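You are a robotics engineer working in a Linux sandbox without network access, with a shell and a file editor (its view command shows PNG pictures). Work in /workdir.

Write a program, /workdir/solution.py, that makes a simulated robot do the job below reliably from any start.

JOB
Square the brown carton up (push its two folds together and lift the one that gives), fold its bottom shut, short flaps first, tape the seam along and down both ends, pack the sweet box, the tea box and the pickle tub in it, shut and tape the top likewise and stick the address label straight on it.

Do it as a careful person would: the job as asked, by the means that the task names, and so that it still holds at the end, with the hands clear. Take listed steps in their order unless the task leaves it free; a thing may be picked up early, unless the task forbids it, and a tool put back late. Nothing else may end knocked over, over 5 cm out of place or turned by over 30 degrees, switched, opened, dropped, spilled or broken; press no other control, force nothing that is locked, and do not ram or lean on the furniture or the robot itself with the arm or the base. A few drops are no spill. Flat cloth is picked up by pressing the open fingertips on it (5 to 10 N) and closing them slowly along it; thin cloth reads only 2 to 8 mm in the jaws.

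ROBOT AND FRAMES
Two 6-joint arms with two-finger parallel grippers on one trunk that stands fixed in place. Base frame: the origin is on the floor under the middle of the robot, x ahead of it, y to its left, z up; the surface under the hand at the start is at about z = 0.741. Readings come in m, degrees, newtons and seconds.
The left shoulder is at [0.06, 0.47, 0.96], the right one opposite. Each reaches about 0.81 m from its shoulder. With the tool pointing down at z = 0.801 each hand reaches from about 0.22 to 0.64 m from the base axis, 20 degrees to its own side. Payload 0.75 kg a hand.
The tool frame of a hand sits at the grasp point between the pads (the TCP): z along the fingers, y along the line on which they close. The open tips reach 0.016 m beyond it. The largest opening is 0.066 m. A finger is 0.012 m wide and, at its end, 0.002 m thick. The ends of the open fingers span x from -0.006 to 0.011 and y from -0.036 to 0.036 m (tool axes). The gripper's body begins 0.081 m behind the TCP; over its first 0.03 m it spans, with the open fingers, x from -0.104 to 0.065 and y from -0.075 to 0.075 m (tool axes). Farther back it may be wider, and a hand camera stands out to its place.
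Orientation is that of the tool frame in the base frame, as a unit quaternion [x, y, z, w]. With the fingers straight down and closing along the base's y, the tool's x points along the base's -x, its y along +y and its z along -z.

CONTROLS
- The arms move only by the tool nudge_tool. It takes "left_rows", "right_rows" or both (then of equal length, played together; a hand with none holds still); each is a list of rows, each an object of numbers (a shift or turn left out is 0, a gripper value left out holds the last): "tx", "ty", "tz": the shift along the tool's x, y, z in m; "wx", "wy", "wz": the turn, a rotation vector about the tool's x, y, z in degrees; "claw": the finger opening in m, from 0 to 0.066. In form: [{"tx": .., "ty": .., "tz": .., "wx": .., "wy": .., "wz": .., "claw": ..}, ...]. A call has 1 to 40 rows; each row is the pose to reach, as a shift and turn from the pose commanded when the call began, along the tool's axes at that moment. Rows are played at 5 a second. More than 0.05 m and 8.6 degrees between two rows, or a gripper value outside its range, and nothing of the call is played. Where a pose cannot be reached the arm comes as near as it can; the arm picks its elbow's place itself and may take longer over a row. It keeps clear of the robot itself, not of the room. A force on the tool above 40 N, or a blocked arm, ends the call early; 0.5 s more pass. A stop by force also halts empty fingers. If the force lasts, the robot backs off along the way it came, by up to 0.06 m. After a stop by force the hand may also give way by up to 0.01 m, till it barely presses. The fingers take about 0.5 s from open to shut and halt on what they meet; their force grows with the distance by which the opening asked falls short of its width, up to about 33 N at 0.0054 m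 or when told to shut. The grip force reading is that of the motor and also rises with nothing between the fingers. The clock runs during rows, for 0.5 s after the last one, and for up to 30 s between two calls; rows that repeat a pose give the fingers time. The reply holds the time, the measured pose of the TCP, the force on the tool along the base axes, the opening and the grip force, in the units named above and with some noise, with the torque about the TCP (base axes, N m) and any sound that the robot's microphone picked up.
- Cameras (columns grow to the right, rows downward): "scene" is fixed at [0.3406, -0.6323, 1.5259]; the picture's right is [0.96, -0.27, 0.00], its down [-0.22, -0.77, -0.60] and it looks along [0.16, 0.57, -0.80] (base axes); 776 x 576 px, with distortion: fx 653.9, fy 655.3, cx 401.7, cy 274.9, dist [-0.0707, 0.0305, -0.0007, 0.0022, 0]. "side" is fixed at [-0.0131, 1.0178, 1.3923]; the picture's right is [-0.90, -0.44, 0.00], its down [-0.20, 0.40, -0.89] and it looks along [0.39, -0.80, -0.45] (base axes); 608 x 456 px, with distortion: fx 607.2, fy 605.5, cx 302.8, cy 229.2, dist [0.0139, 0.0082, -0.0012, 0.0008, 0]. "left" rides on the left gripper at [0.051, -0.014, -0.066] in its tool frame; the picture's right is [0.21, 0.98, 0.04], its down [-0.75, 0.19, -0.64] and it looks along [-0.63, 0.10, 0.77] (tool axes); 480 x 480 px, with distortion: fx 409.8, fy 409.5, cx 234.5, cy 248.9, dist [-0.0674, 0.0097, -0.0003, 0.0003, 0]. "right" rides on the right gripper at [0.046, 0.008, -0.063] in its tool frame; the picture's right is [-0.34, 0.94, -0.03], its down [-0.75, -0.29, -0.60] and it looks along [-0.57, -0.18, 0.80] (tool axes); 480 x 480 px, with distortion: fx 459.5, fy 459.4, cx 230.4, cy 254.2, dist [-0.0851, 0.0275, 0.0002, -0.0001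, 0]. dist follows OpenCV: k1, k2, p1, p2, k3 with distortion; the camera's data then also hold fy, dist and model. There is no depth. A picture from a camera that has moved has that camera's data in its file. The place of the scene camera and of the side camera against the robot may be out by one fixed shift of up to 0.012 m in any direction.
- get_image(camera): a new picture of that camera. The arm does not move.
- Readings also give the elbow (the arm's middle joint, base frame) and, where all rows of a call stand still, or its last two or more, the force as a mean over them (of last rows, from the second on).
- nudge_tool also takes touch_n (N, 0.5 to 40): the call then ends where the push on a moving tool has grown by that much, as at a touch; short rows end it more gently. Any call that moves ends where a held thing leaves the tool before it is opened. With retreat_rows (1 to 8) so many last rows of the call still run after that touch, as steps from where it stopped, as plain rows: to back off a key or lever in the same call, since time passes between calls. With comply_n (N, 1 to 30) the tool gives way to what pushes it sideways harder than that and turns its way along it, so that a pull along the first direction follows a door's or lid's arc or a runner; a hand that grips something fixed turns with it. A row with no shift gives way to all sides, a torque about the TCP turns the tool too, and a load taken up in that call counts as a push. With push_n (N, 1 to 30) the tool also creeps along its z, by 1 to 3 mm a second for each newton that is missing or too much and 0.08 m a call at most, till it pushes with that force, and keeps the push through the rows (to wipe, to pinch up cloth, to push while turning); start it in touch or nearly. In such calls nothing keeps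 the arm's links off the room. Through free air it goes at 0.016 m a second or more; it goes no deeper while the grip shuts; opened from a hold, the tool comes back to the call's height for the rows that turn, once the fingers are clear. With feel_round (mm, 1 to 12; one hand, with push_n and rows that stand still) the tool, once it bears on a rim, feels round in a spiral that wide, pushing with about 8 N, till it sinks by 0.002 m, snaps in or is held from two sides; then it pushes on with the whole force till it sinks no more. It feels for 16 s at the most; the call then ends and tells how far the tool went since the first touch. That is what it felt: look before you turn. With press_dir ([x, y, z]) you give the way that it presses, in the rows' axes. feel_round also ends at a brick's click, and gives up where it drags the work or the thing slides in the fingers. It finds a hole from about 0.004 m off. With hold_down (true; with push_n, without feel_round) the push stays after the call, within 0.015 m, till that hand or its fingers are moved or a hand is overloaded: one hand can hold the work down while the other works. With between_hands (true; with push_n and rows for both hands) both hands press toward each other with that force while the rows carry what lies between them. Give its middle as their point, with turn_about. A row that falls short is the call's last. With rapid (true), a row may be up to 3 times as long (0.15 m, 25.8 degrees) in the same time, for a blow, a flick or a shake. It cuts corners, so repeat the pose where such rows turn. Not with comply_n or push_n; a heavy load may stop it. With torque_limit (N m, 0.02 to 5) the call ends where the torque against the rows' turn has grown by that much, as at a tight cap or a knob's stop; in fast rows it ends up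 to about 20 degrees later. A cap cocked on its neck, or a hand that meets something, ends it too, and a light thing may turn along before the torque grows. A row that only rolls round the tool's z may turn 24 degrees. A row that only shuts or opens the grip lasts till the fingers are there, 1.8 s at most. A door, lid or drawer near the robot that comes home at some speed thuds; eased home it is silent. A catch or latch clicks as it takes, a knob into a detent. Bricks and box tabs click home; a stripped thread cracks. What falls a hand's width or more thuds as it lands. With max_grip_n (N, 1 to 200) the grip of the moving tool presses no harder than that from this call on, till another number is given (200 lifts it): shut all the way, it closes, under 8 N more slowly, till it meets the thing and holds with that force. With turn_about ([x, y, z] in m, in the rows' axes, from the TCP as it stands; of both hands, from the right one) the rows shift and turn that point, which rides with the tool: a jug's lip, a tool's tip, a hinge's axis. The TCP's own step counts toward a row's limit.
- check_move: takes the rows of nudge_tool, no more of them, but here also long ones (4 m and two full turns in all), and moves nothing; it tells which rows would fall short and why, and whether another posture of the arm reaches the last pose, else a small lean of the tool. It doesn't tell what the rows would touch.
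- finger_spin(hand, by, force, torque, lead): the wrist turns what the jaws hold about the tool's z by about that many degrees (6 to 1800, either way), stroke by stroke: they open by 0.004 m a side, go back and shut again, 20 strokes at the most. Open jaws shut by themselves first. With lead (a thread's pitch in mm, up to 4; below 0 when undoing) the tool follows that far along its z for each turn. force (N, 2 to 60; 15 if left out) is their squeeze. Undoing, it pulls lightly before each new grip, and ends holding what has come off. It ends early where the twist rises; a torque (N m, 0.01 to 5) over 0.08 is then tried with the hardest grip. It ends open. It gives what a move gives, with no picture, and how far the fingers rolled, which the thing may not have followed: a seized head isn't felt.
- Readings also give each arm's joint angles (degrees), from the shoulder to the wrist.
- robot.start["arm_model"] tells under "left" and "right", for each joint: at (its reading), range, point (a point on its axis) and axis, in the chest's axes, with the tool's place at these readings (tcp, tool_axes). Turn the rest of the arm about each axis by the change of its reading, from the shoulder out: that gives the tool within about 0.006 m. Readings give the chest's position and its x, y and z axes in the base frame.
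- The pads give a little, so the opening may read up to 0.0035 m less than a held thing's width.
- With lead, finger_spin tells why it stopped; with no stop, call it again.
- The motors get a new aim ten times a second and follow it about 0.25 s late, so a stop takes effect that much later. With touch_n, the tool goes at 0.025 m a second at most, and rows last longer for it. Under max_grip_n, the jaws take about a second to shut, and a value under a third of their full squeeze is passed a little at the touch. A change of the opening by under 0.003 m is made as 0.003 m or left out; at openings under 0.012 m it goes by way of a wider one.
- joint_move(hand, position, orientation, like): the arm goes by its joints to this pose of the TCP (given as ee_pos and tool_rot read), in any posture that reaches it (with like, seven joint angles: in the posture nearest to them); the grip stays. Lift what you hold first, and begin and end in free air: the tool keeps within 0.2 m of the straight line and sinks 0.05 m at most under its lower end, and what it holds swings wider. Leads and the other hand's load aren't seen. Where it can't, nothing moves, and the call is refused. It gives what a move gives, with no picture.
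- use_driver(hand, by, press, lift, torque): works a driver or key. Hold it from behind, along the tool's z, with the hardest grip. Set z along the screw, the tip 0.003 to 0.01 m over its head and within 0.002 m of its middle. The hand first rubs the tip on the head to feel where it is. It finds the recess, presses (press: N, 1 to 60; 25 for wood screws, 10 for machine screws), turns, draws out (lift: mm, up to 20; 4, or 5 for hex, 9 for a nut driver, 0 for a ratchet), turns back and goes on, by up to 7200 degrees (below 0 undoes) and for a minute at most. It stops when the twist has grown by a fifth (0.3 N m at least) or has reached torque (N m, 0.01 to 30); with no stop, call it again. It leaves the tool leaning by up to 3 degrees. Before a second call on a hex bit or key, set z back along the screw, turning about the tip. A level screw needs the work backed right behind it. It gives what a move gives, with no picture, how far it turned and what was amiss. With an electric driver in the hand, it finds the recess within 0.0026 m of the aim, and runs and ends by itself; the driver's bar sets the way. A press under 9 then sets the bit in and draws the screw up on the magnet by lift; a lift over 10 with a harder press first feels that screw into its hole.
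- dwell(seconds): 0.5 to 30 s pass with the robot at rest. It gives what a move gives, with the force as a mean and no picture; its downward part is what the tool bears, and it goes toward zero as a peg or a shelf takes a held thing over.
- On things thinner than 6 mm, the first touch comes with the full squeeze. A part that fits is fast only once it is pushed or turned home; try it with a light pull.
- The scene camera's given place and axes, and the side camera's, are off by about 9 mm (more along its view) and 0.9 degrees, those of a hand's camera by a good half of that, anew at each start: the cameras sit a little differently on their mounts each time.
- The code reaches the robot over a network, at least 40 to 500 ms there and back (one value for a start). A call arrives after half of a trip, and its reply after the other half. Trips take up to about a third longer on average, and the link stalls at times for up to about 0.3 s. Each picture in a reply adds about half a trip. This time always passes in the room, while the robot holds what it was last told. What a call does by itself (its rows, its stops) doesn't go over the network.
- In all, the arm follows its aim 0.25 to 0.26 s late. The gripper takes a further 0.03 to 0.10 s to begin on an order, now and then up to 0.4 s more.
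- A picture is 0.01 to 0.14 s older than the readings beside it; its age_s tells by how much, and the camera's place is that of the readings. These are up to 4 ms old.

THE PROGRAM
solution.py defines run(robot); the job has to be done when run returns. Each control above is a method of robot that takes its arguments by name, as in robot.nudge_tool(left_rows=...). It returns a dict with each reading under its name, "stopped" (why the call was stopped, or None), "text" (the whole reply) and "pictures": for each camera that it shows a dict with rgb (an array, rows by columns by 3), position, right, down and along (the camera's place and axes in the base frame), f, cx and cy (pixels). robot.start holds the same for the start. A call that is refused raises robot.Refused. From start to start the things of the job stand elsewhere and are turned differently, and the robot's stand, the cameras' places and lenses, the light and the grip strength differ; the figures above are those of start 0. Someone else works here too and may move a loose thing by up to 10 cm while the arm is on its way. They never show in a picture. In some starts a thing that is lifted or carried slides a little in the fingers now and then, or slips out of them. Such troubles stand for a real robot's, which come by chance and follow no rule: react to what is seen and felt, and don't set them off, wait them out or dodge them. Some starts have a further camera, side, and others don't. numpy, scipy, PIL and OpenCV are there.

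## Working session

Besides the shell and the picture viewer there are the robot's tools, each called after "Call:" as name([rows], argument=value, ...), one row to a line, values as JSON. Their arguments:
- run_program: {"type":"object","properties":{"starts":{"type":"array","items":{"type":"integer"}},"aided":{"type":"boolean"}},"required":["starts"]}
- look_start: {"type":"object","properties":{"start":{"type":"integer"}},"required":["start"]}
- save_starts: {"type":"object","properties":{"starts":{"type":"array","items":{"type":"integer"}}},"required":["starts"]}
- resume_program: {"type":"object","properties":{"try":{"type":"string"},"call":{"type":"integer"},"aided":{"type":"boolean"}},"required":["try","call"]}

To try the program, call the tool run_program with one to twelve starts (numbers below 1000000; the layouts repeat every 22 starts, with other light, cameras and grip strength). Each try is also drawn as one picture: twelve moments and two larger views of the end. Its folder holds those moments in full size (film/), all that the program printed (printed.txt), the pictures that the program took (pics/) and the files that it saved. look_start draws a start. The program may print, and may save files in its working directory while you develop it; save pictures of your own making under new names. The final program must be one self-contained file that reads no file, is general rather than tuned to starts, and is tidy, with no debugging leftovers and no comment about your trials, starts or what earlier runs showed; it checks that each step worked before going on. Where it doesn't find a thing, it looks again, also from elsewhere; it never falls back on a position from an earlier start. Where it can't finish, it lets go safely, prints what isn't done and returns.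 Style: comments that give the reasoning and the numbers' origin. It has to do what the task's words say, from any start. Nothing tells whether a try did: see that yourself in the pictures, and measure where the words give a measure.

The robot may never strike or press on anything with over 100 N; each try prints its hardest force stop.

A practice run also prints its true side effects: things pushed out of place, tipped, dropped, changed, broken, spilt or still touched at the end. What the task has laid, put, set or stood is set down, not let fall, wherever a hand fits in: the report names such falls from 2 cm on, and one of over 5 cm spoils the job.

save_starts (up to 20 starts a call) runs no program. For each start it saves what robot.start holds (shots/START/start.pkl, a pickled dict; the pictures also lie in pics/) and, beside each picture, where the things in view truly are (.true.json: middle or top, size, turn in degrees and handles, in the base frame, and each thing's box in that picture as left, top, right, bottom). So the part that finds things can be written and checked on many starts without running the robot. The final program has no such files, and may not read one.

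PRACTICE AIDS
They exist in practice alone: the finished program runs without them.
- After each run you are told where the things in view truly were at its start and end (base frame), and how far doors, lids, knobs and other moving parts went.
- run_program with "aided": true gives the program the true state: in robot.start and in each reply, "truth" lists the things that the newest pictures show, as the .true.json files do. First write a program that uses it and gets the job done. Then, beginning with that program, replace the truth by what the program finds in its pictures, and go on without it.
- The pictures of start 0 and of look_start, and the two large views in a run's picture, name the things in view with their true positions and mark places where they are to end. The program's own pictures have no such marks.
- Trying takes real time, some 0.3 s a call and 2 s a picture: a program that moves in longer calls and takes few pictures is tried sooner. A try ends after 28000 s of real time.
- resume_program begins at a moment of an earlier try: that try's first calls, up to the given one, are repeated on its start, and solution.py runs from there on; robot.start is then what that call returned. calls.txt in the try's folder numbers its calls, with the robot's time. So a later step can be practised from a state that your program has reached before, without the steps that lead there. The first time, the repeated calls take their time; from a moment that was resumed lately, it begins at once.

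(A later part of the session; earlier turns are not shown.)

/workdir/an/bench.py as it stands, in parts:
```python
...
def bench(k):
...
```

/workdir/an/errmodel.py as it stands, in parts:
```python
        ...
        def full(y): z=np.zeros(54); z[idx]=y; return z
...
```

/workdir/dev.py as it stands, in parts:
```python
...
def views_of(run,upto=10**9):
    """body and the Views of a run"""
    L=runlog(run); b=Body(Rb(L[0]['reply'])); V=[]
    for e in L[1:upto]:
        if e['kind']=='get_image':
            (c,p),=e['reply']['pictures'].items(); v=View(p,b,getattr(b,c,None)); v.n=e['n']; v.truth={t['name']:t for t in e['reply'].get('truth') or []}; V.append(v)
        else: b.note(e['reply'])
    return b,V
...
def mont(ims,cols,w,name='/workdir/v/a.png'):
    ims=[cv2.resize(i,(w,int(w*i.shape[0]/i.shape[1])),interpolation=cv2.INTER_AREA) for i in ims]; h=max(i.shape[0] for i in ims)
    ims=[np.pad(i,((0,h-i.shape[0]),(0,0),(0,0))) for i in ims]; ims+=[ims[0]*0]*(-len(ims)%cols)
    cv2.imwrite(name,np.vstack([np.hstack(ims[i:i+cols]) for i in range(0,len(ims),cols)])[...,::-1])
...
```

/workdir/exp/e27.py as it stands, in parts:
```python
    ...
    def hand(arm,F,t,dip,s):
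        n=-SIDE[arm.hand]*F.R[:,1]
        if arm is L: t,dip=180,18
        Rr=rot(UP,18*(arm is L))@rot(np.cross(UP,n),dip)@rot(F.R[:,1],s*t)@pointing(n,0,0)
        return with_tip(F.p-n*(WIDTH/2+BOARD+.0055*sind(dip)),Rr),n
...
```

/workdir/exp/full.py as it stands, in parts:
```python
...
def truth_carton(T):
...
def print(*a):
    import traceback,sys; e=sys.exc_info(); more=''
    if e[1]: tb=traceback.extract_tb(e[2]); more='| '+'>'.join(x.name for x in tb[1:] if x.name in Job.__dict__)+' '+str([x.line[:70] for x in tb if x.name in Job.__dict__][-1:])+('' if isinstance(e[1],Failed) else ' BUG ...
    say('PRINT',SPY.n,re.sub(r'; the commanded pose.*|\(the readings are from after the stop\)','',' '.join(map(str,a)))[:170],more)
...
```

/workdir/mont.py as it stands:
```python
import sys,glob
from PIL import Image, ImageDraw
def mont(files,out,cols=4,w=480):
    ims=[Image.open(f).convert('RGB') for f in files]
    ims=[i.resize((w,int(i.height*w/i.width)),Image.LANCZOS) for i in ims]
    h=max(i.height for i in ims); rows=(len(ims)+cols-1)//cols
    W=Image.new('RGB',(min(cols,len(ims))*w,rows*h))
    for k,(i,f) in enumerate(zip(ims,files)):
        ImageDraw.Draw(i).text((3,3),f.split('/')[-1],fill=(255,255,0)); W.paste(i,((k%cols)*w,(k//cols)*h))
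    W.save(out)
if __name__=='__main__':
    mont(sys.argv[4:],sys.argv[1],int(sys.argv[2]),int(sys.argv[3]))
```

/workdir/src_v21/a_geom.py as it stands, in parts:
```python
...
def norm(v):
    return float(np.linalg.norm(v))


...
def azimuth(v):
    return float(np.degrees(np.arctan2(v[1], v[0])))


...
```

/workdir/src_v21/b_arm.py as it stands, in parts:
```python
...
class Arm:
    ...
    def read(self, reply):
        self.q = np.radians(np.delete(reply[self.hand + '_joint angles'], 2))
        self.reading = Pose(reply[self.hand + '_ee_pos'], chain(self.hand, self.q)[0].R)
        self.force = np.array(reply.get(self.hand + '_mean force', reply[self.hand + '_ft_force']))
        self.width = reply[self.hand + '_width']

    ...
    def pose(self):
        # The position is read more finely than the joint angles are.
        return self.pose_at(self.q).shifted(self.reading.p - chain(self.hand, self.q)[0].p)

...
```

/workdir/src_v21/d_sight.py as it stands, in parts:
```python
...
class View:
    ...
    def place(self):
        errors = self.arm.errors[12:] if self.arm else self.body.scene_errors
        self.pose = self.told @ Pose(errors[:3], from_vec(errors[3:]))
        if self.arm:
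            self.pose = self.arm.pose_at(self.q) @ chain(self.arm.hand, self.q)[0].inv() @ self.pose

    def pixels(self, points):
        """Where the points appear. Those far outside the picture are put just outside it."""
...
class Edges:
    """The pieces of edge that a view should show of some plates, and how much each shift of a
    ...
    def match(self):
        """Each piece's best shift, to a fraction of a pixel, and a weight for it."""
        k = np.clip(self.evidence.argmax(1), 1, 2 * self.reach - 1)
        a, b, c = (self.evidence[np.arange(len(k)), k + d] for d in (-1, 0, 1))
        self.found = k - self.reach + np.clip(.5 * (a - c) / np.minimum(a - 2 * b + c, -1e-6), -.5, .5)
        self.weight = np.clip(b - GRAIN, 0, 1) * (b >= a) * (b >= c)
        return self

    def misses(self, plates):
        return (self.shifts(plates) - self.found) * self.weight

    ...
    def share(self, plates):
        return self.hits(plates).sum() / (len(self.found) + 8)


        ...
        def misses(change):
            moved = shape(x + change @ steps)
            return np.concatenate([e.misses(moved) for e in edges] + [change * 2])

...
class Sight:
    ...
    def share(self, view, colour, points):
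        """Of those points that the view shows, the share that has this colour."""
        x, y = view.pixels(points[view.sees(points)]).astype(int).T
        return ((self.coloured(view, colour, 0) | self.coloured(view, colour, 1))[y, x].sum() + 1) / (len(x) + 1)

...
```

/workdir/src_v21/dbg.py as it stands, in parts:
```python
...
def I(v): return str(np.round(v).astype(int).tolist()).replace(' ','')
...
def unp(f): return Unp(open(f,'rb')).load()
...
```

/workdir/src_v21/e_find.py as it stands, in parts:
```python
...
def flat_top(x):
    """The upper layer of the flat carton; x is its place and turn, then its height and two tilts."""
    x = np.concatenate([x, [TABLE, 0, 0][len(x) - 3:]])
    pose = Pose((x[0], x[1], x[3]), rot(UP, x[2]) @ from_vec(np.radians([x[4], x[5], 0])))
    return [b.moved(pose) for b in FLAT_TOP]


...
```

```bash
cd /workdir && cat > /tmp/t.py <<'E'
from dev import *
for r in ('404','382','338','316','360','306','402','409'):
    J=unp(f'runs/103_start{r}/ck_s2.pkl')[2]; b=J.bench
    print(r,I(b.table.p*1e3),round(azimuth(b.table.R[:,0]),1),round(b.height*1e3,1),I(J.G.p*1e3), 'L',I(np.degrees(J.left.errors)*10),'R',I(np.degrees(J.right.errors)*10))
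E
./py /tmp/t.py; sed -n 1,61p src/b_arm.py; ls runs/103_start404/pics | head -3; python3 mont.py v/a.png 3 520 runs/103_start404/film/0[3-8]*
```

```text
404 [261,296,741] -11.0 741.2 [4,1,0] L [11,1,-8,-22,-34,-16,0,0,0,8,1,-3,3,1,-6,2,3,2] R [1,4,-7,-6,19,1,0,0,0,2,-1,1,1,-3,-1,-4,-1,-1]
382 [280,296,741] -12.0 741.5 [-3,1,0] L [9,-1,-3,-21,-30,-28,0,0,0,-3,6,-3,-1,1,4,-4,-2,-1] R [-4,5,-8,-5,18,-3,1,0,0,2,-1,-2,0,1,0,-1,3,1]
338 [276,297,742] -12.0 741.9 [-2,0,-1] L [10,-1,-3,-20,-30,-33,0,0,0,-3,7,-3,0,0,4,1,2,2] R [-3,3,-6,-5,19,-2,0,0,0,3,0,-2,0,3,3,1,-1,-1]
316 [271,294,742] -12.0 741.6 [0,2,0] L [11,-1,-3,-20,-30,-16,0,1,0,-2,3,-3,2,0,-1,-1,-4,-1] R [-2,5,-7,-5,19,-4,0,0,0,2,0,-1,1,2,3,-1,-3,-2]
360 [269,294,741] -11.0 741.3 [-1,1,0] L [10,-1,-3,-20,-30,-25,-1,0,0,-2,5,-3,-2,1,-2,2,-1,0] R [-2,4,-7,-5,19,-9,1,0,0,1,-1,-2,1,1,-5,-2,0,0]
306 [261,295,729] -9.0 728.5 [6,-1,2] L [2,1,5,-18,4,28,0,2,1,0,3,-1,2,1,-2,-4,1,0] R [-5,-2,4,47,3,-3,0,-1,-1,4,1,-3,0,-1,-7,0,4,2]
402 [201,315,742] 9.0 742.3 [-1,7,2] L [-3,2,-12,41,-4,10,0,0,0,-2,7,2,1,2,7,1,7,2] R [9,9,1,-70,16,-26,0,0,1,-4,-5,3,-1,0,2,2,2,1]
409 [351,437,739] -4.0 739.1 [1,-2,1] L [6,7,-3,-37,6,10,-1,0,0,1,-1,-3,1,1,2,3,-1,-1] R [-3,-1,-5,8,16,8,1,0,0,5,7,-2,1,1,1,-1,-1,-1]


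# ======================================================================== moving

SAG = np.radians([0, .16, .13, 1., .15, 0])       # how far the soft joints yield, per N m
GIVE = np.radians([.67, .3, .23, .8, .26, 1.])    # the same under a push, which the motors do not offset
ROW_KEYS = ('tx', 'ty', 'tz', 'wx', 'wy', 'wz')


class Arm:
    """One arm's state. Poses are true ones: the readings, corrected by `errors`."""

    def __init__(self, hand):
        self.hand = hand
        # Joint offsets (6, rad), shift and tilt of the arm's foot (3 + 3), and of its camera (3 + 3).
        self.errors = np.zeros(18)
        self.drag = np.zeros(6)         # -1..1: which way each joint's friction last held it back
        self.trim = np.zeros(3)         # added to the aim where the hand came to rest beside it
        self.idle = True                # it may be moved out of the other arm's way
        self.carry(False)

    def carry(self, holding, load=(), weight=(0., TIP)):
        """Note what the hand holds: its boxes, and its weight (N) with the point where that acts, in tool axes."""
        self.holding, self.load, self.weight = holding, load, weight
        self.grasp = self.width if holding else 0.

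    def foot(self):
        base = shoulder(self.hand)
        return Pose(base + self.errors[6:9], from_vec(self.errors[9:12])) @ Pose(-base)

    def pose_at(self, q):
        return self.foot() @ chain(self.hand, q + self.errors[:6])[0]

    def solve(self, pose, flip):
        q = inverse(self.hand, self.foot().inv() @ pose, flip)
        return None if q is None else q - self.errors[:6]

    def read(self, reply):
        self.q = np.radians(np.delete(reply[self.hand + '_joint angles'], 2))
        self.reading = Pose(reply[self.hand + '_ee_pos'], chain(self.hand, self.q)[0].R)
        self.force = np.array(reply.get(self.hand + '_mean force', reply[self.hand + '_ft_force']))
        self.width = reply[self.hand + '_width']

    @property
    def pose(self):
        # The position is read more finely than the joint angles are.
        return self.pose_at(self.q).shifted(self.reading.p - chain(self.hand, self.q)[0].p)

    def order_for(self, q, ease=1.):
        """The pose to order so that the joints, which sag and stick, come to rest at q."""
        self.drag = ease * np.clip(self.drag + np.degrees(q - self.aim_q) / .4, -1, 1)
        self.aim_q = q
        torque = gravity_torques(self.hand, q)
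        friction = np.radians([.2, .12 + .064 * abs(torque[1]), .36, .16, .14, .24])
        lift = GIVE * push_torques(self.hand, q, self.weight[0] * UP, self.weight[1])
        return chain(self.hand, q - SAG * torque + lift + self.drag * friction)[0]

    @property
    def flipped(self):
        return self.aim_q[4] + self.errors[4] < 0

000_left.json
000_left.png
000_right.json
```

View /workdir/v/a.png

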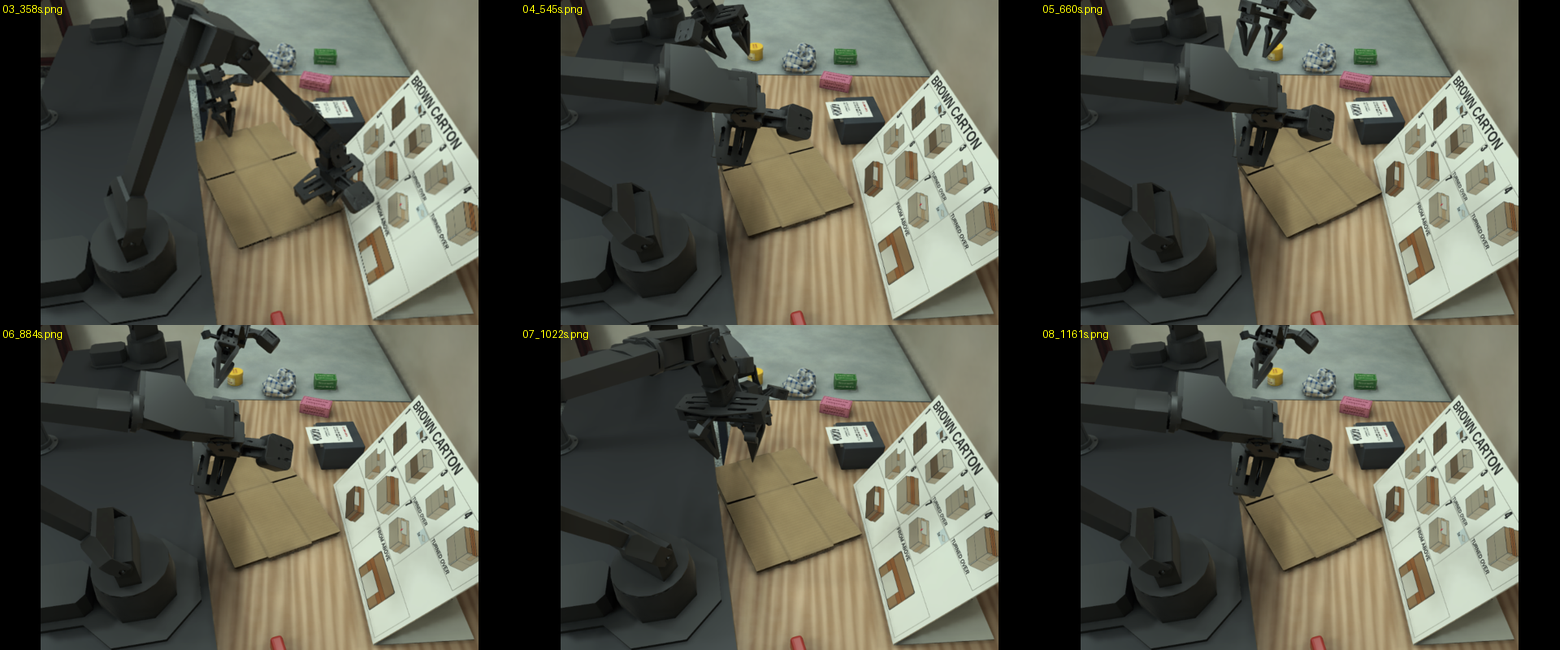

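```bash
cd /workdir && sed -n 232,318p src/d_sight.py; sed -n 1,184p src/e_find.py
```

```text
    return x + change * doubt, (np.minimum(metres, .006).sum(1) + .004) / ((metres > 0).sum(1) + 1), whole.mean(1)


CARD_TONE = np.array([0, .19, .27])         # the carton's colour against white paper


class Sight:
    """Takes pictures, and picks out colours in them."""

    def __init__(self, body):
        self.body = body
        self.wood = 0.          # the yellowest that the table gets
        self.mounts = {arm: arm.reading.inv() @ told_pose(body.reply['pictures'][arm.hand]) for arm in body.arms}

    def picture(self, arm=None):
        name = arm.hand if arm else 'scene'
        if arm:
            # A picture is older than its readings, so the arm has to have stood still for a moment.
            self.body.wait(.5)
        return View(self.body.robot.get_image(camera=name)['pictures'][name], self.body, arm)

    def overview(self):
        """A list with a picture by the scene camera, if that could be calibrated."""
        return [self.picture()] if None in self.body.casts else []

    def look(self, arm, target, distance, swerve=0., dip=60., roll=None):
        """A picture of `target` by the hand's camera, as nearly as the arm can from the given side.

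        swerve: how far the view's heading departs from that of the arm; roll: 180 has the camera under the hand.
        """
        body, side, options = self.body, SIDE[arm.hand], []
        rolls = [(abs(d) * 5e-5, roll + d) for d in (0, -20, 20)] if roll is not None else [(0, r) for r in range(45, 360, 45)]
        for turn, lower, (cost, r) in itertools.product((0, -15, 15, -30, 30), (0, 8, 16, 24, 32, -8), rolls):
            along = heading(azimuth(target - shoulder(arm.hand)) + side * (swerve + turn))
            along = along * cosd(dip - lower) - UP * sind(dip - lower)
            # The fingers fill the picture's lower corners, so the target is put above its middle.
            R = axes_zx(along, np.cross(along, UP)) @ rot(UP, side * r) @ rot(EX, -6)
            options.append((cost + abs(turn) * 1e-4 + abs(lower) * 1.5e-4, [Pose(target - along * distance, R) @ self.mounts[arm].inv()]))
        body.begin(Move(arm.hand, OPEN, options, load=arm.load, least=.015))
        arm.idle = True
        return self.picture(arm)

    def tones(self, view, points):
        """The tones of the points without the camera's cast; not a number where the view does not show them."""
        return np.where(view.sees(points)[:, None], view.tones_at(view.pixels(points)), np.nan)

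    def learn_casts(self, views, card):
        """From points that lie on the carton."""
        for arm in {view.arm for view in views} - set(self.body.casts):
            seen = np.concatenate([self.tones(view, card) for view in views if view.arm is arm])
            self.body.casts[arm] = FIRST_CAST + (np.nanmedian([*seen, CARD_TONE], axis=0) - CARD_TONE) * [0, 1, 1]

    def coloured(self, view, colour, bar):
        """A mask of the pixels that have this colour. Glare pales things and they tint what is near, so there are two bars, 0 and 1."""
        light, red, yellow = cv2.split(cv2.GaussianBlur(view.tones, (0, 0), .7) - view.cast)
        lit = light > 3.2
        if colour == 'green':
            return lit & (.15 * yellow - red > (.12, .28)[bar]) & (yellow > .06)
        if colour == 'pink':
            return lit & (red - yellow > (.3, .12)[bar]) & (red > .1) & (red < .78)
        if colour == 'red':
            return lit & (red - .25 * yellow > (.55, .42)[bar])
        # The exposure follows the scene, so brightness is judged against that of wood and card.
        table = warm(view.tones - view.cast)
        light = light - (np.percentile(light[table], 70) if table.mean() > .02 else 4.9)
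        if colour == 'white':
            return (np.maximum(np.abs(red) / .13, np.abs(yellow) / .16) < (1, 1.4)[bar]) & (light > (-.1, .15)[bar])
        # Yellow; where the lamp glares on it, it is nearly white.
        return lit & (red > -.03) & (red < .17 + .2 * yellow) & (np.maximum(yellow - self.wood, 0) / .14 + np.maximum(light, 0) / .33 > (1, 1.8)[bar])

    def share(self, view, colour, points):
        """Of those points that the view shows, the share that has this colour."""
        x, y = view.pixels(points[view.sees(points)]).astype(int).T
        return ((self.coloured(view, colour, 0) | self.coloured(view, colour, 1))[y, x].sum() + 1) / (len(x) + 1)

    def patches(self, view, colour, bar, height):
        """For each patch of that colour: its outline in pixels, and the middle and area that it has if it lies at that height."""
        mask = cv2.morphologyEx(self.coloured(view, colour, bar).astype(np.uint8), cv2.MORPH_CLOSE, np.ones((3, 3)))
        mask = cv2.morphologyEx(mask, cv2.MORPH_OPEN, np.ones((3, 3)))
        for contour in filter(lambda c: cv2.contourArea(c) > 60, cv2.findContours(mask, cv2.RETR_EXTERNAL, cv2.CHAIN_APPROX_NONE)[0]):
            # The dark fingers can take on any colour.
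            contour = contour[~view.robot.hide(view.pose.p, view.ground(contour[:, 0].astype(float), height), -.001)]
            if len(contour) > 20:
                pixels = cv2.convexHull(contour)[:, 0].astype(float)
                shape = cv2.moments(view.ground(pixels, height)[:, :2].astype(np.float32) * 1e3)
                if shape['m00'] > 0:
                    yield pixels, np.array([shape['m10'], shape['m01']]) / shape['m00'] / 1e3, shape['m00'] / 1e6


# ======================================================================== finding the things

TABLE = .741                    # the table's height as the task gives it, until it has been measured
FLAT = Carton(Pose(UP * BOARD))
FLAT_TOP = FLAT.boxes(without=[FRONT, RIGHT, *itertools.product((FRONT, RIGHT), (BOTTOM, TOP))])

# How far the robot's readings are expected to be out, in the order of Arm.errors, and the scene camera's.
ARM_DOUBT = np.concatenate([np.radians([.6, .6, .6, 3, 3, 3]), [.003] * 3, np.radians([.5] * 3), [.005] * 3, np.radians([.4] * 3)])
SCENE_DOUBT = np.concatenate([[.01] * 3, np.radians([1] * 3)])
# Swerve, dip and roll of the views that calibrate an arm. They differ widely, so that each joint's error shows.
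SURVEY = ((-25, 60, 40), (30, 42, 100), (0, 80, 160), (-45, 38, 200), (30, 50, 260), (-30, 60, 330))


def flat_top(x):
    """The upper layer of the flat carton; x is its place and turn, then its height and two tilts."""
    x = np.concatenate([x, [TABLE, 0, 0][len(x) - 3:]])
    pose = Pose((x[0], x[1], x[3]), rot(UP, x[2]) @ from_vec(np.radians([x[4], x[5], 0])))
    return [b.moved(pose) for b in FLAT_TOP]


def flat_in_view(view, guess, counts):
    """Where the flat carton seems to lie to a camera that is not calibrated, and its edges there; or None."""
    spans = (.032, .032, 8)
    x = [*scan([view], flat_top, around(guess, spans, counts), spans), TABLE]
    x = search([view], flat_top, x, (.012, .012, 2, .024), 9)[0]
    x, share, edges = polish([view], flat_top, [*x, 0, 0], (.03, .03, 6, .03, 6, 6), reaches=(12, 8, 5, 3, 2))
    return (x[:3], edges[0]) if share > .45 else None


def calibrate(body, views, guess):
    """Fit the errors of both arms and of the cameras, so that all views show the same flat carton.

    Gives the carton's place and the views that agree with it, or None if too few do.
    """
    sightings = [s for view in views if view.arm and (s := flat_in_view(view, guess, (3, 3, 2)))]
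    if len(sightings) < 6:
        return None
    needed = .7 * len(sightings)
    first = np.append(np.median([x for x, _ in sightings], axis=0), TABLE)
    # From afar a crease passes for an edge, so the scene camera searches less than a flap's length round.
    sightings += [s for view in views if not view.arm and (s := flat_in_view(view, first[:3], (1, 1, 1)))]
    doubt = np.concatenate([ARM_DOUBT, ARM_DOUBT, SCENE_DOUBT, [.1, .1, 20, .01]])
    edges = [e for _, e in sightings]

    def shape(z):
        body.left.errors, body.right.errors, body.scene_errors, change = np.split(z * doubt, [18, 36, 42])
        for view in views:
            view.place()
        return flat_top(first + change)

    def misses(z):
        plates = shape(z)
        return np.concatenate([e.misses(plates) for e in edges] + [1.5 * z])

    z = np.zeros(len(doubt))
    for scale, reach in ((20, 0), (3, 0), (1, 6), (1, 3), (.7, 2)):
        z = np.clip(least_squares(misses, z, loss='soft_l1', f_scale=scale, max_nfev=6).x, -4, 4)
        if reach:
            plates = shape(z)
            edges = [Edges(view, plates, reach).match() for view in views]
    good = [e.view for e in edges if e.share(plates) > .45 and (e.view.arm or np.abs(z[36:42]).max() < 3.5)]
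    counts = [sum(view.arm is arm for view in good) for arm in body.arms]
    return (first + (z * doubt)[42:], good) if min(counts) >= 3 and sum(counts) > needed else None


class Bench:
    """What is known of the table and of the things on it."""

    def __init__(self, body):
        self.body, self.sight, self.height, self.carton = body, Sight(body), TABLE, None
        # The usual sizes; the true ones are measured.
        self.goods = [Packet('sweet box', 'pink', (.1, .055, .036)), Packet('tea box', 'green', (.081, .05, .04)),
                      Tub('pickle tub', 'yellow', (.056, .056, .043))]
        self.label = Label('address label', 'white', (.114, .076, .075))
        self.gun = Gun('tape gun', 'red', (.07, .06, .055))

    def enter(self, thing, pose):
        thing.pose = pose
        self.body.things[thing.name] = thing.boxes()

    def enter_carton(self, carton):
        self.carton = carton
        self.body.things['carton'] = carton.boxes()
        return carton

    def patches(self, thing, views, bar):
        """(view, outline, middle, area) of the patches that may belong to the thing."""
        top = self.height + thing.size[2]
        taken = self.body.solids(without=[name for name in self.body.things if name == thing.name or name not in ('leaflet', 'counter', 'tape gun')])
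        return [(view, *patch) for view in views for patch in self.sight.patches(view, thing.colour, bar, top)
                if .15 < patch[2] / thing.area < 4.5 and taken.distance(np.array([[*patch[1], top]]))[0] > .005]

    def fit(self, thing, patches, guess, doubt):
        """The pose near the guess (x, y, yaw) that explains the patches there, on how many whole outlines it rests, and a score."""
        def corners(x):
            return placed((x[0], x[1], self.height), x[2]) @ thing.corners(x[3:])

        radius = np.linalg.norm(thing.corners(thing.size)[:, :2], axis=1).max() + .01
        near = [patch for patch in patches if norm(patch[2] - guess[:2]) < radius]
        sightings = [(view, np.concatenate([patch[1] for patch in group])) for view, group in itertools.groupby(near, lambda patch: patch[0])]
        blinds = [b for name, boxes in self.body.things.items() if name not in (thing.name, 'table', 'counter') for b in boxes]
        while sightings:
            x, misses, seen = fit_outline(sightings, corners, thing.faint, [*guess, *thing.size], [*doubt, *[thing.size_doubt] * 3], blinds)
            if misses.max() < thing.roughness:
                return placed((x[0], x[1], self.height), x[2]), seen.sum(), seen @ (thing.roughness - misses + .0005)
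            del sightings[misses.argmax()]
        return None, 0., 0.

    def spot(self, thing, views, bar=0):
        """Find the thing anywhere in the views and note its place; False if they do not show it well."""
        patches = self.patches(thing, views, bar)

        def support(middle):
            return sum(max([min(area / thing.area, 1) for v, _, m, area in patches if v is view and norm(m - middle) < .04] + [0])
                       for view in views)

        fits, tried = [], []
        for middle in sorted((patch[2] for patch in patches), key=support, reverse=True):
            if len(tried) < 4 and all(norm(middle - m) > .04 for m in tried):
                tried.append(middle)
                fits += [self.fit(thing, patches, [*middle, yaw], (.1, .1, 200)) for yaw in np.arange(-60, min(thing.period - 60, 90), 60)]
        fits = [(score, pose) for pose, seen, score in fits if seen > .7]
        if fits:
            pose = max(fits, key=lambda fit: fit[0])[1]
            self.enter(thing, placed(pose.p, wrap(azimuth(pose.R[:, 0]), thing.period)))
        return bool(fits) or not bar and self.spot(thing, views, 1)

    def confirm(self, thing, view):
        """Whether a close view shows the thing about where it is thought to be. Its place is refined by that."""
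        for bar in (0, 1):
            pose, seen, _ = self.fit(thing, self.patches(thing, [view], bar), [*thing.pose.p[:2], azimuth(thing.pose.R[:, 0])], (.01, .01, 5))
            if seen > .05:
                self.enter(thing, pose)
                return True
        return False

    def lies_still(self, thing, view):
        """Whether a view from too near to show its outline has the thing's colour where its top should be."""
        return self.sight.share(view, thing.colour, thing.pose @ thing.top()) > .42

    def seek(self, thing, arm, views=()):
        """Look for the thing where it was last, then from higher up and all over the table."""
        if views and self.spot(thing, views):
            return
        views = []
        looks = [(arm, thing.pose @ thing.middle, *way) for way in ((.33, 0, 65), (.42, 25, 55))] if thing.pose else []
        for hand in (arm, self.body.other(arm)):
            looks += [(hand, np.array([x, y * SIDE[hand.hand], self.height]), .45, swerve, 60)
                      for x, y, swerve in ((.42, .2, -20), (.55, .1, 20), (.35, .05, 0), (.5, .4, 0), (.4, .6, 0))]
        for look in looks:
            with suppress(NoRoom):
                views = [self.sight.look(*look), *views[:1]]
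                if self.spot(thing, views + self.sight.overview()):
                    return
        raise Failed(f'the {thing.name} is nowhere to be seen')

    def review(self, goods, arm):
        """Someone may have moved the goods. Those that the scene camera does not show in their places are looked for."""
        views = self.sight.overview()
        for good in goods:
            if not any(view.sees(good.pose @ good.top()).mean() > .5 and self.lies_still(good, view) for view in views):
                self.seek(good, arm)

    def gun_overturned(self, arm):
        """Find the gun after a fall. If it lies on its hub, it is entered by its handle as though it lay the right way up."""
        gun, sight = self.gun, self.sight
        with suppress(Failed):
            self.seek(gun, arm)
            if sight.share(sight.look(arm, gun.pose @ gun.hub, .3, dip=75), gun.colour, gun.pose @ disc(gun.hub, .025)) > .75:
                return False
        handle = Handle(gun.name, gun.colour, (.12, .018, .043))
        handle.pose = gun.pose
        self.seek(handle, arm)
        view = sight.look(arm, handle.pose.p, .33, dip=75)

        def warmth(pose):
            """Beyond one end of the handle there is wood, beyond the other the gun's steel side."""
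            return np.nan_to_num(sight.tones(view, pose @ disc(np.array([.005, -.017, .055]), .012))[:, 1:], nan=.2).sum()

        self.enter(gun, min((handle.pose @ placed((0, 0, 0), turn) @ Pose((.093, .017, 0)) for turn in (0, 180)), key=warmth))
        return True
```

```bash
cd /workdir && sed -n 262,379p src/e_find.py; cat an/resurvey.py; ls an
```

```text
        tones = view.tones_at(view.pixels(self.carton.lid @ (guess + block((0,), steps, steps)))) - CARD_TONE
        orange = np.nan_to_num(np.sign(tones[:, 1:].sum(1) - .28)).reshape(len(steps), -1).astype(np.float32)
        orange = cv2.morphologyEx(orange, cv2.MORPH_CLOSE, np.ones((1, 9)))     # across the roller's highlight
        wide, high, rim = 51, round(2000 * ROLLER_RADIUS), 6       # mm
        band = np.pad(np.ones((wide, high), np.float32), ((rim, rim), (rim, 0)), constant_values=-1)
        _, match, _, (z, y) = cv2.minMaxLoc(cv2.matchTemplate(orange, band, cv2.TM_CCORR) / band.size)
        return guess + [0, steps[y + rim + wide // 2], steps[z + rim + high // 2]] if match > .5 else None

    def packed(self, good):
        """Whether the good is seen in the carton. The camera stands a little aside, since from straight above a lid may shine."""
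        lid, middle = self.carton.lid, good.pose @ good.middle
        view = self.sight.look(self.body.left, middle - np.copysign(.06, (lid.inv() @ middle)[0] + .02) * lid.R[:, 0], .3, 0, 84)
        return any(self.carton.covers(patch[2]) for bar in (0, 1) for patch in self.patches(good, [view], bar))

    def labelled(self):
        """Whether white is seen where the label should lie, clear of the tape, which may shine."""
        points = self.carton.lid @ block(np.linspace(-.04, .04, 9), LABEL_SIDE + np.linspace(0, .025, 4), (BOARD / 2,))
        return self.sight.share(self.sight.look(self.body.right, points.mean(0), .3, 0, 65), self.label.colour, points) > .4

    def find_flat(self):
        """A first, rough sight of the flat carton."""
        middle = np.array([.43, -.16, TABLE])
        for arm, distance in ((None, 0), (self.body.right, .55), (self.body.left, .55), (self.body.right, .45)):
            with suppress(NoRoom):
                view = self.sight.look(arm, middle - .06 * EY, distance, 0, 70) if arm else self.sight.picture()
                if sighting := flat_in_view(view, [*middle[:2], -90], (6, 7, 5)):
                    return sighting[0]
        raise Failed('the carton is nowhere to be seen')

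    def survey(self):
        """Look at the flat carton from many sides, calibrate the robot on it, and find everything else."""
        body, sight = self.body, self.sight
        # Until the things are known, the hands keep above the low ones and before the leaflet.
        body.things = {'table': [Box(Pose(), (.15, 1.2), (-1, 1), (.6, .84))], 'leaflet': [Box(Pose(), (.5, 1.2), (-1, .1), (.6, 1.02))]}
        for attempt in range(3):
            overviews, guess, views = [sight.picture()], self.find_flat(), []
            middle = placed((*guess[:2], TABLE), guess[2]) @ [WIDTH / 2, 0, 0]
            body.things['leaflet'] = [Box(Pose(), (middle[0] + .17, 1.2), (-1, .1), (.6, 1.02))]
            for arm, targets in ((body.left, [(.42, .3, TABLE)]), (body.right, [middle - .33 * EY])):
                with suppress(NoRoom):
                    overviews += [sight.look(arm, np.array(target), .5, 0, 75) for target in targets]
            for arm in (body.right, body.left):
                overviews.append(sight.picture())
                for swerve, dip, roll in SURVEY[::1 if arm.q[5] > 0 else -1]:
                    with suppress(NoRoom):
                        views.append(sight.look(arm, middle, .38 + .03 * attempt, swerve, dip, roll))
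                with suppress(NoRoom):
                    overviews.append(sight.look(arm, middle + [.03, .3 * SIDE[arm.hand], 0], .48, 0, 62))
            views += [view for view in overviews if not view.arm] + [sight.picture()]
            if calibrated := calibrate(body, views, guess):
                return self.find_things(*calibrated, overviews)
        raise Failed('the pictures of the flat carton do not agree')

    def find_things(self, x, good, overviews):
        body, sight = self.body, self.sight
        for arm in body.arms:
            arm.take_stock()
        views = list(dict.fromkeys(good + [view for view in overviews if any(view.arm is other.arm for other in good)]))
        for view in views:
            view.place()
        self.height = x[3]
        self.enter_carton(Carton(placed((x[0], x[1], x[3] + BOARD), x[2])))
        sight.learn_casts(views, np.concatenate([b.pose @ (block((-.6, 0, .6), (-.6, 0, .6), (1,)) * b.half) for b in flat_top(x)]))
        self.find_table(views)
        self.find_leaflet(views, x)
        self.seek(self.gun, body.right, views)
        for thing in (self.label, *self.goods):
            self.seek(thing, body.left, views)
        self.find_room(views)

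    def find_room(self, views):
        """Note the places where goods can wait: on the table, and on the counter beside it where that is seen to be bare."""
        cell, shape, views = .01, (50, 42), [view for view in views if view.arm]
        for target, roll in (((.22, .12, 0), 180), ((.1, .25, 0), 110), ((.28, .28, 0), 250)):
            with suppress(NoRoom):
                views.append(self.sight.look(self.body.left, self.table @ target, .45, 0, 75, roll))
        corner = self.table @ Pose((0, .025, 0))
        grid = corner @ (block(*map(range, shape), (0,)) * cell)
        seen, bare = np.zeros((2, *shape), np.uint8)
        for view in views:
            light = np.where(view.sees(grid, margin=0), view.tones_at(view.pixels(grid))[:, 0], 0).reshape(shape).astype(np.float32)
            least, most = (limit(light, np.ones((3, 3))) for limit in (cv2.erode, cv2.dilate))
            seen |= least > 0
            bare |= (least > 4.1) & (most - least < .15)
        clutter = cv2.connectedComponentsWithStats(seen & ~bare)[2][1:, :4] * cell
        self.body.things['counter'] = [Box(corner, (x, x + deep), (y, y + wide), (0, .05)) for y, x, wide, deep in clutter]
        self.places = np.concatenate([self.table @ block(np.arange(.05, .4, .025), np.arange(-.5, -.05, .025), (0,)),
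                                      grid[cv2.erode(bare, np.ones((13, 13)), borderValue=0).ravel() > 0][::5]])

    def find_table(self, views):
        """Its near left corner: the one that takes in the most wood and the least else."""
        grid = block(np.arange(.1, .7, .008), np.arange(-.28, .65, .008), (self.height,))
        gaps = Solids(self.carton.boxes()).distance(grid)
        # Most of what lies round the carton is wood. The floor and the counter are less than half as warm as that.
        warmth = np.array([self.sight.tones(view, grid)[:, 1:].sum(1) for view in views])
        warmth /= np.nanmedian(warmth[:, (gaps > .01) & (gaps < .06) & (grid[:, 0] > self.carton.middle[0] - .05)])
        wood = np.clip(np.nansum(np.sign(warmth - .5) + .2, axis=0), -2, 2) * (gaps > .005)
        lines, corners = np.arange(-1, 1, .004), []
        for yaw in range(-25, 26):
            x, y, _ = (grid @ rot(UP, yaw)).T
            within = np.histogram2d(-x, y, lines, weights=wood)[0].cumsum(0).cumsum(1)
            i, k = np.unravel_index(within.argmax(), within.shape)
            corners.append((within.max(), yaw, -lines[i + 1], lines[k + 1]))
        _, yaw, x, y = max(corners)
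        self.table = placed((0, 0, self.height), yaw) @ Pose((x, y, 0))
        top = self.table @ block(np.arange(.02, .45, .013), np.arange(-.5, -.02, .03), (0,))
        self.sight.wood = np.nanpercentile([self.sight.tones(view, top)[:, 2] for view in views], 96)
        self.body.things['table'] = [Box(Pose(), (.1, 1.3), (-1.2, 1), (.6, self.height))]
        # Things lie on the counter to the left, too.
        self.body.things['counter'] = [Box(self.table, (0, .7), (-.01, .5), (0, .055))]

    def find_leaflet(self, views, flat):
        """It stands behind the carton."""
        spans = (.03, .03, 5, 0)
        x = scan(views, leaflet_sheet, around([flat[0] + .25, flat[1] - .09, 0, self.height], spans, (5, 8, 5, 1)), spans, pale)
        x = polish(views, leaflet_sheet, x, spans, pale)[0]
        foot = placed((x[0], x[1], self.height), x[2])
        self.body.things['leaflet'] = [Box(foot @ Pose(R=rot(EY, -62)), (0, .3), (-.212, .212), (-.16, .002))]
"""offline: redo the survey's analysis on a run's pictures"""
import dev
from dev import *
src=open('exp/full.py').read(); exec(src[src.index('def truth_carton'):src.index('def merged')])
for run in sys.argv[1:]:
    body,V=views_of(run); V=V[:[k for k,v in enumerate(V) if not v.arm][3]+1]; b=Bench.__new__(Bench); body.reply=body.robot.start; b.__init__(body); T={}
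    for v in V: T.update(v.truth)
    t=truth_carton(T); t0=time.time(); r=calibrate(body,V,[*t.pose.p[:2]+.02,azimuth(t.pose.R[:,0])])
    s=f'{run} {time.time()-t0:.0f}s good {[sum(v.arm is a for v in r[1]) for a in (None,*body.arms)]} scene {I(body.scene_errors[:3]*1e3)} {np.degrees(body.scene_errors[3:]).round(1)}'
    b.find_room=lambda v:0; b.seek=lambda thing,arm,views:b.spot(thing,views); b.find_things(*r,[v for v in V if v.n in(1,3,5,6,V[-1].n,V[-2].n)]); G=t.pose@b.carton.pose.inv()
    for t in (b.gun,b.label,*b.goods):
        u=T.get({'tape gun':'red tape gun'}.get(t.name,t.name))
        if t.pose and u: p=G@t.pose; s+=f' {t.name[:3]} {I((p.p-u["centre"])[:2]*1e3)} {wrap(azimuth(p.R[:,0])-u["yaw"]-90*(t is b.label),t.period)*(t.period>90):.0f}'
        else: s+=f' {t.name[:3]} {bool(t.pose)}'
    print(s,flush=True)
003_start0_cams.pkl
003_start5_cams.pkl
again.py
bench.py
bend.py
cal_10.pkl
cal_13.pkl
cal_16.pkl
cal_2.pkl
cal_23.pkl
cal_3.pkl
cal_7.pkl
cal_8.pkl
calls.py
casts.py
chk.py
col.py
conf.py
creased.py
design.py
drag.py
drag2.py
dry.py
dry_stubs.py
ends.py
errmodel.py
extreme.py
f404.py
f404b.py
f404c.py
fill2.py
fill8.py
fing.py
flapeval.py
flapprof.py
flatfit.py
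furn.pkl
gap.py
gq.py
gs.py
gunlay.py
gunpic.py
hits.py
hover.py
ingun.py
j317.py
jm.py
lab.py
lay.pkl
layouts.py
lg.py
lib.py
mask.py
mkbench.py
mklay.py
near.py
nl.py
nl2.py
nl8.py
nlest.py
null.py
ortho.py
p1.py
p2.py
p3.py
p4.py
pk.py
planwhy.py
plays.py
raise.py
replan.py
resurvey.py
retrack.py
retrack2.py
rg.py
rg2.py
roller.py
roof.py
scene_err.pkl
shotcam.py
slide.py
slides.py
sq.py
squeeze.py
st2.py
stations.py
steep.py
stiff.py
stray.py
swing.py
t1.py
t2.py
t3.py
t4.py
t5.py
t6.py
t7.py
t8.py
t9.py
tab.py
tab2.py
tables.pkl
tape.py
taped2.py
tilt.py
tones.py
top.py
top2.py
top8.py
tr.py
truecam.py
truegun.py
w316.py
wring.py
```

```bash
cd /workdir && grep -n "def views_of" -A22 dev.py; cat > an/recal.py <<'E'
import dev
from dev import *
src=open('exp/full.py').read(); exec(src[src.index('def truth_carton'):src.index('def merged')])
ims=[]
for run in [a for a in sys.argv[1:] if a[0]!='-']:
    body,V=views_of(run); V=V[:[k for k,v in enumerate(V) if not v.arm][4]+1]; T={}
    for v in V: T.update(v.truth)
    t=truth_carton(T); J=unp(f'runs/{run}ck_s1.pkl')[2]
    body.left.errors,body.right.errors,body.scene_errors=J.left.errors,J.right.errors,J.body.scene_errors
    c=J.bench.carton; plates=flat_top([*c.pose.p[:2],azimuth(c.pose.R[:,0]),J.bench.height]); s=run
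    for v in V:
        v.place(); e=Edges(v,plates,2).match(); m=e.misses(plates)
        s+=f"\n  {v.n} {v.arm.hand[0] if v.arm else 's'} share {e.share(plates):.2f} n {len(m)} rms {np.sqrt(np.mean(m**2)) if len(m) else 0:.2f} d {norm(v.pose.p-c.middle):.2f} "+(str(I(np.degrees(v.q))) if v.arm else '')
        if '-v' in sys.argv and v.arm is body.left and len(m):
            im=cv2.resize(v.rgb,None,fx=2,fy=2)
            for b in plates:
                pts=np.concatenate([b.pose@(np.linspace(p,q,15)*b.half) for p,q in(((-1,-1,1),(1,-1,1)),((1,-1,1),(1,1,1)),((1,1,1),(-1,1,1)),((-1,1,1),(-1,-1,1)))])
                for x,y in v.pixels(pts)*2+.5: cv2.circle(im,(int(x),int(y)),1,(255,0,0),-1)
            ims.append(im)
    print(s)
if ims: mont(ims,3,620)
E
./py an/recal.py 103_start382/; ./py an/recal.py 103_start404/ -v; sed -n 1,135p src/d_sight.py
```

```text
20:def views_of(run,upto=10**9):
21-    """body and the Views of a run"""
22-    L=runlog(run); b=Body(Rb(L[0]['reply'])); V=[]
23-    for e in L[1:upto]:
24-        if e['kind']=='get_image':
25-            (c,p),=e['reply']['pictures'].items(); v=View(p,b,getattr(b,c,None)); v.n=e['n']; v.truth={t['name']:t for t in e['reply'].get('truth') or []}; V.append(v)
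26-        else: b.note(e['reply'])
27-    return b,V
28-def shot_view(n):
29-    s=shot(n); b=Body(Rb(s)); return b,View(s['pictures']['scene'],b)
30-def mont(ims,cols,w,name='/workdir/v/a.png'):
31-    ims=[cv2.resize(i,(w,int(w*i.shape[0]/i.shape[1])),interpolation=cv2.INTER_AREA) for i in ims]; h=max(i.shape[0] for i in ims)
32-    ims=[np.pad(i,((0,h-i.shape[0]),(0,0),(0,0))) for i in ims]; ims+=[ims[0]*0]*(-len(ims)%cols)
33-    cv2.imwrite(name,np.vstack([np.hstack(ims[i:i+cols]) for i in range(0,len(ims),cols)])[...,::-1])
34-np.set_printoptions(precision=2,suppress=True,linewidth=200)
35-def job_view(run,n,L=None):
36-    """the Job as it was before picture n, and that picture's View"""
37-    L=L or {e['n']:e for e in runlog(run)}; m=n
38-    while not glob.glob(f'/workdir/runs/{run}'+('' if run[-1]=='/' else '*')+f'/ck/{m}.pkl'):
39-        m-=1; assert m>0
40-    job=ck(run,m)[2]; (c,p),=L[n]['reply']['pictures'].items(); v=View(p,job.body,getattr(job.body,c,None)); v.truth={t['name']:t for t in L[n]['reply'].get('truth') or []}
41-    return job,v
103_start382/
  1 s share 0.86 n 55 rms 0.34 d 1.02 
  2 s share 0.87 n 55 rms 0.36 d 1.02 
  5 l share 0.00 n 0 rms 0.00 d 0.82 [11,-5,81,19,111,21]
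  8 r share 0.00 n 3 rms 0.00 d 0.55 [-30,-11,87,-4,121,-16]
  9 s share 0.87 n 60 rms 0.38 d 1.02 
  12 r share 0.73 n 40 rms 0.44 d 0.37 [-48,-30,152,58,88,49]
  16 r share 0.79 n 39 rms 0.30 d 0.37 [90,-8,128,-32,97,14]
  20 r share 0.78 n 43 rms 0.55 d 0.37 [-37,-22,141,-148,-59,24]
  24 r share 0.79 n 35 rms 0.45 d 0.37 [23,-1,98,5,104,-2]
  28 r share 0.76 n 33 rms 0.37 d 0.37 [104,-31,151,137,-58,-4]
  32 r share 0.81 n 40 rms 0.47 d 0.37 [-39,-19,141,46,94,13]
  35 r share 0.19 n 13 rms 0.10 d 0.49 [-51,-35,117,18,105,1]
  36 s share 0.88 n 60 rms 0.36 d 1.02 
  40 l share 0.81 n 50 rms 0.71 d 0.37 [53,53,36,48,60,90]
  43 l share 0.73 n 40 rms 0.55 d 0.37 [78,36,68,-2,35,77]
  46 l share 0.50 n 26 rms 0.40 d 0.37 [69,50,32,12,73,34]
  49 l share 0.60 n 40 rms 0.49 d 0.37 [57,48,44,13,65,-76]
  52 l share 0.75 n 32 rms 0.68 d 0.37 [90,50,46,-47,72,-37]
  56 l share 0.59 n 33 rms 0.51 d 0.37 [58,41,57,-145,-36,-41]
  59 l share 0.24 n 17 rms 0.15 d 0.65 [39,-20,120,-136,-46,-101]
  60 s share 0.88 n 60 rms 0.37 d 1.02 
103_start404/
  1 s share 0.88 n 58 rms 0.30 d 0.85 
  2 s share 0.88 n 58 rms 0.31 d 0.85 
  5 l share 0.00 n 0 rms 0.00 d 0.82 [12,-3,81,23,116,19]
  8 r share 0.07 n 6 rms 0.96 d 0.56 [-33,-15,90,-6,118,-17]
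  9 s share 0.81 n 39 rms 0.38 d 0.85 
  13 r share 0.83 n 45 rms 0.59 d 0.38 [-59,-30,150,49,95,43]
  18 r share 0.81 n 46 rms 0.36 d 0.38 [98,-11,132,-29,98,19]
  22 r share 0.82 n 54 rms 0.44 d 0.39 [-50,-24,144,-146,-66,8]
  26 r share 0.76 n 34 rms 0.39 d 0.38 [24,-8,105,2,102,-3]
  30 r share 0.68 n 26 rms 0.42 d 0.39 [112,-31,149,142,-67,-2]
  34 r share 0.84 n 41 rms 0.44 d 0.38 [-46,-22,141,39,98,8]
  37 r share 0.32 n 17 rms 0.48 d 0.49 [-54,-39,118,15,105,1]
  38 s share 0.83 n 38 rms 0.29 d 0.85 
  42 l share 0.72 n 42 rms 0.43 d 0.37 [59,50,42,52,53,75]
  45 l share 0.37 n 33 rms 0.50 d 0.38 [79,40,61,11,40,62]
  48 l share 0.15 n 26 rms 0.17 d 0.37 [60,52,36,5,71,-74]
  51 l share 0.61 n 23 rms 0.74 d 0.38 [92,56,36,-50,81,-42]
  55 l share 0.56 n 24 rms 0.56 d 0.36 [60,44,54,-137,-30,-51]
  58 l share 0.46 n 27 rms 0.91 d 0.65 [41,-18,120,-124,-47,-115]
  59 s share 0.83 n 38 rms 0.29 d 0.85 


# ======================================================================== seeing

def told_pose(picture):
    return Pose(picture['position'], axes_zx(picture['along'], np.array(picture['right'])))


# Assumed until a camera's cast is known. It errs toward blue, since under too yellow a guess card would not count as card.
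FIRST_CAST = np.array([0, -.08, -.08])


class View:
    """A picture, with the camera that took it. The camera's true pose follows the calibration as that improves."""

    def __init__(self, picture, body, arm=None):
        self.rgb, self.body, self.arm = picture['rgb'], body, arm
        self.told, self.q = told_pose(picture), arm and arm.q
        self.focal = np.array([picture['f'], picture.get('fy', picture['f'])])
        self.centre, self.dist = np.array([picture['cx'], picture['cy']]), picture.get('dist', np.zeros(5))
        self.size = np.array(self.rgb.shape[1::-1])
        # Logarithms: brightness, red against green, green against blue. Shade changes only the first.
        r, g, b = cv2.split(np.log(cv2.GaussianBlur(self.rgb.astype(np.float32), (0, 0), .6) + 6))
        self.tones = np.dstack([(r + g + b) / 3, r - g, g - b])
        # Of its own arm, a hand's camera sees the fingers and what they carry.
        self.robot = Solids(TRUNK + [b for a in body.arms for b in a.boxes()[len(BODY) * (a is arm):]])
        self.place()

    def place(self):
        errors = self.arm.errors[12:] if self.arm else self.body.scene_errors
        self.pose = self.told @ Pose(errors[:3], from_vec(errors[3:]))
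        if self.arm:
            self.pose = self.arm.pose_at(self.q) @ chain(self.arm.hand, self.q)[0].inv() @ self.pose

    def pixels(self, points):
        """Where the points appear. Those far outside the picture are put just outside it."""
        local = (points - self.pose.p) @ self.pose.R
        x, y = (np.clip(local[..., k] / np.maximum(local[..., 2], 1e-4), -1, 1) for k in (0, 1))
        k1, k2, p1, p2, _ = self.dist
        r = x * x + y * y
        scale = 1 + r * (k1 + r * k2) + 2 * (p1 * y + p2 * x)
        return np.stack([x * scale + p2 * r, y * scale + p1 * r], -1) * self.focal + self.centre

    def ground(self, pixels, height):
        """The points at that height which appear at the pixels."""
        flat = cv2.undistortPoints(((pixels - self.centre) / self.focal).reshape(-1, 1, 2), np.eye(3), np.array(self.dist))
        rays = np.column_stack([flat[:, 0], np.ones(len(flat))]) @ self.pose.R.T
        return self.pose.p + rays * ((height - self.pose.p[2]) / np.minimum(rays[:, 2:], -.05))

    @property
    def cast(self):
        return np.float32(self.body.casts.get(self.arm, FIRST_CAST))

    def tones_at(self, pixels):
        flat = pixels.reshape(len(pixels), -1, 2).astype(np.float32)
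        tones = cv2.remap(self.tones, flat, None, cv2.INTER_LINEAR, borderMode=cv2.BORDER_CONSTANT, borderValue=(np.nan,) * 3)
        return tones.reshape(*pixels.shape[:-1], 3) - self.cast

    def sees(self, points, boxes=(), margin=.003):
        """Whether each point lies in the picture, hidden neither by the robot nor by the boxes."""
        at = self.pixels(points)
        seen = ((at > 4) & (at < self.size - 5)).all(1) & ~self.robot.hide(self.pose.p, points, margin)
        return seen & ~Solids(boxes).hide(self.pose.p, points, -.0003) if len(boxes) else seen


def warm(tones):
    """Card, tape and wood, as against the robot, the floor and paper."""
    return (tones[..., 1] + tones[..., 2] > .18) & (tones[..., 1] > -.15) & (tones[..., 2] > .02)


def pale(tones):
    return (np.abs(tones[..., 1:]).max(-1) < .22) & (tones[..., 0] > 4.4)


@lru_cache(maxsize=None)
def rim(half_x, half_y):
    """A rectangle's edges in pieces of about 2 cm, each as its start, its end and a point 1 mm inside."""
    corners = np.array([(1, 1, 0), (-1, 1, 0), (-1, -1, 0), (1, -1, 0)]) * [half_x, half_y, 0]
    pieces = []
    for a, b in zip(corners, np.roll(corners, -1, 0)):
        n = max(1, round(norm(b - a) / .022))
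        pieces += [a + np.outer(k + np.array([.1, .9, .5]), b - a) / n + np.outer([0, 0, .001], np.cross(UP, unit(b - a)))
                   for k in range(n)]
    return np.array(pieces)


class Edges:
    """The pieces of edge that a view should show of some plates, and how much each shift of a
    piece across itself, by up to `reach` pixels, looks like the end of an even face."""

    def __init__(self, view, plates, reach, looks=warm, only=None):
        self.view, self.reach = view, reach
        local, index = [np.zeros((0, 3, 3))], []
        for k in range(len(plates)) if only is None else only:
            facing = unit(view.pose.p - plates[k].pose.p) @ plates[k].pose.R[:, 2]
            if abs(facing) > .12:
                local.append(rim(*plates[k].half[:2].round(4)) + UP * np.sign(facing) * plates[k].half[2])
                index += [k] * len(local[-1])
        self.local, self.index = np.concatenate(local), np.array(index, int)
        if index:
            start, end, inside = self.points(plates).transpose(1, 0, 2)
            # Where the face runs on into the next plate, as over an unbent crease, there is no edge to see.
            seen = view.sees(inside, plates) & (np.abs(Solids(plates).distance(2.5 * (start + end) - 4 * inside)) > .0005)
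            self.local, self.index = self.local[seen], self.index[seen]
        start, end, inside = view.pixels(self.points(plates)).transpose(1, 0, 2)
        self.middle, normal = (start + end) / 2, (end - start)[:, ::-1] * [1, -1]
        normal *= np.sign(((self.middle - inside) * normal).sum(1, keepdims=True))
        self.normal = normal / (np.linalg.norm(normal, axis=1, keepdims=True) + 1e-9)
        self.evidence = np.zeros((0, 2 * reach + 1), np.float32)
        if len(start):
            along = start[:, None] + np.linspace(0, 1, 7)[:, None] * (end - start)[:, None]
            profile = view.tones_at(along[:, :, None] + np.arange(-reach - 7, reach + 2)[:, None] * self.normal[:, None, None]).mean(1)
            at = {k: profile[:, 7 + k:8 + k + 2 * reach] for k in range(-7, 2)}
            step, uneven = (np.linalg.norm(d * [1, 3, 2], axis=2)
                            for d in (at[1] - at[-1], (at[-2] + at[-3]) / 2 - (at[-5] + at[-6] + at[-7]) / 3))
            # Asking for an even inside passes over the wood's grain and the far side of the board's cut edge.
            self.evidence = np.nan_to_num(np.log1p(step / .03) * np.exp(-(uneven / (.06 + .2 * step)) ** 2)
                                          * looks(at[-3])).astype(np.float32)

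    def points(self, plates):
        R, p = np.array([b.pose.R for b in plates]), np.array([b.pose.p for b in plates])
        return self.local @ R[self.index].transpose(0, 2, 1) + p[self.index, None]

    def shifts(self, plates):
        return ((self.view.pixels(self.points(plates)[:, :2]).mean(1) - self.middle) * self.normal).sum(1)

    def match(self):
        """Each piece's best shift, to a fraction of a pixel, and a weight for it."""
        k = np.clip(self.evidence.argmax(1), 1, 2 * self.reach - 1)
        a, b, c = (self.evidence[np.arange(len(k)), k + d] for d in (-1, 0, 1))
        self.found = k - self.reach + np.clip(.5 * (a - c) / np.minimum(a - 2 * b + c, -1e-6), -.5, .5)
        self.weight = np.clip(b - GRAIN, 0, 1) * (b >= a) * (b >= c)
        return self

    def misses(self, plates):
```

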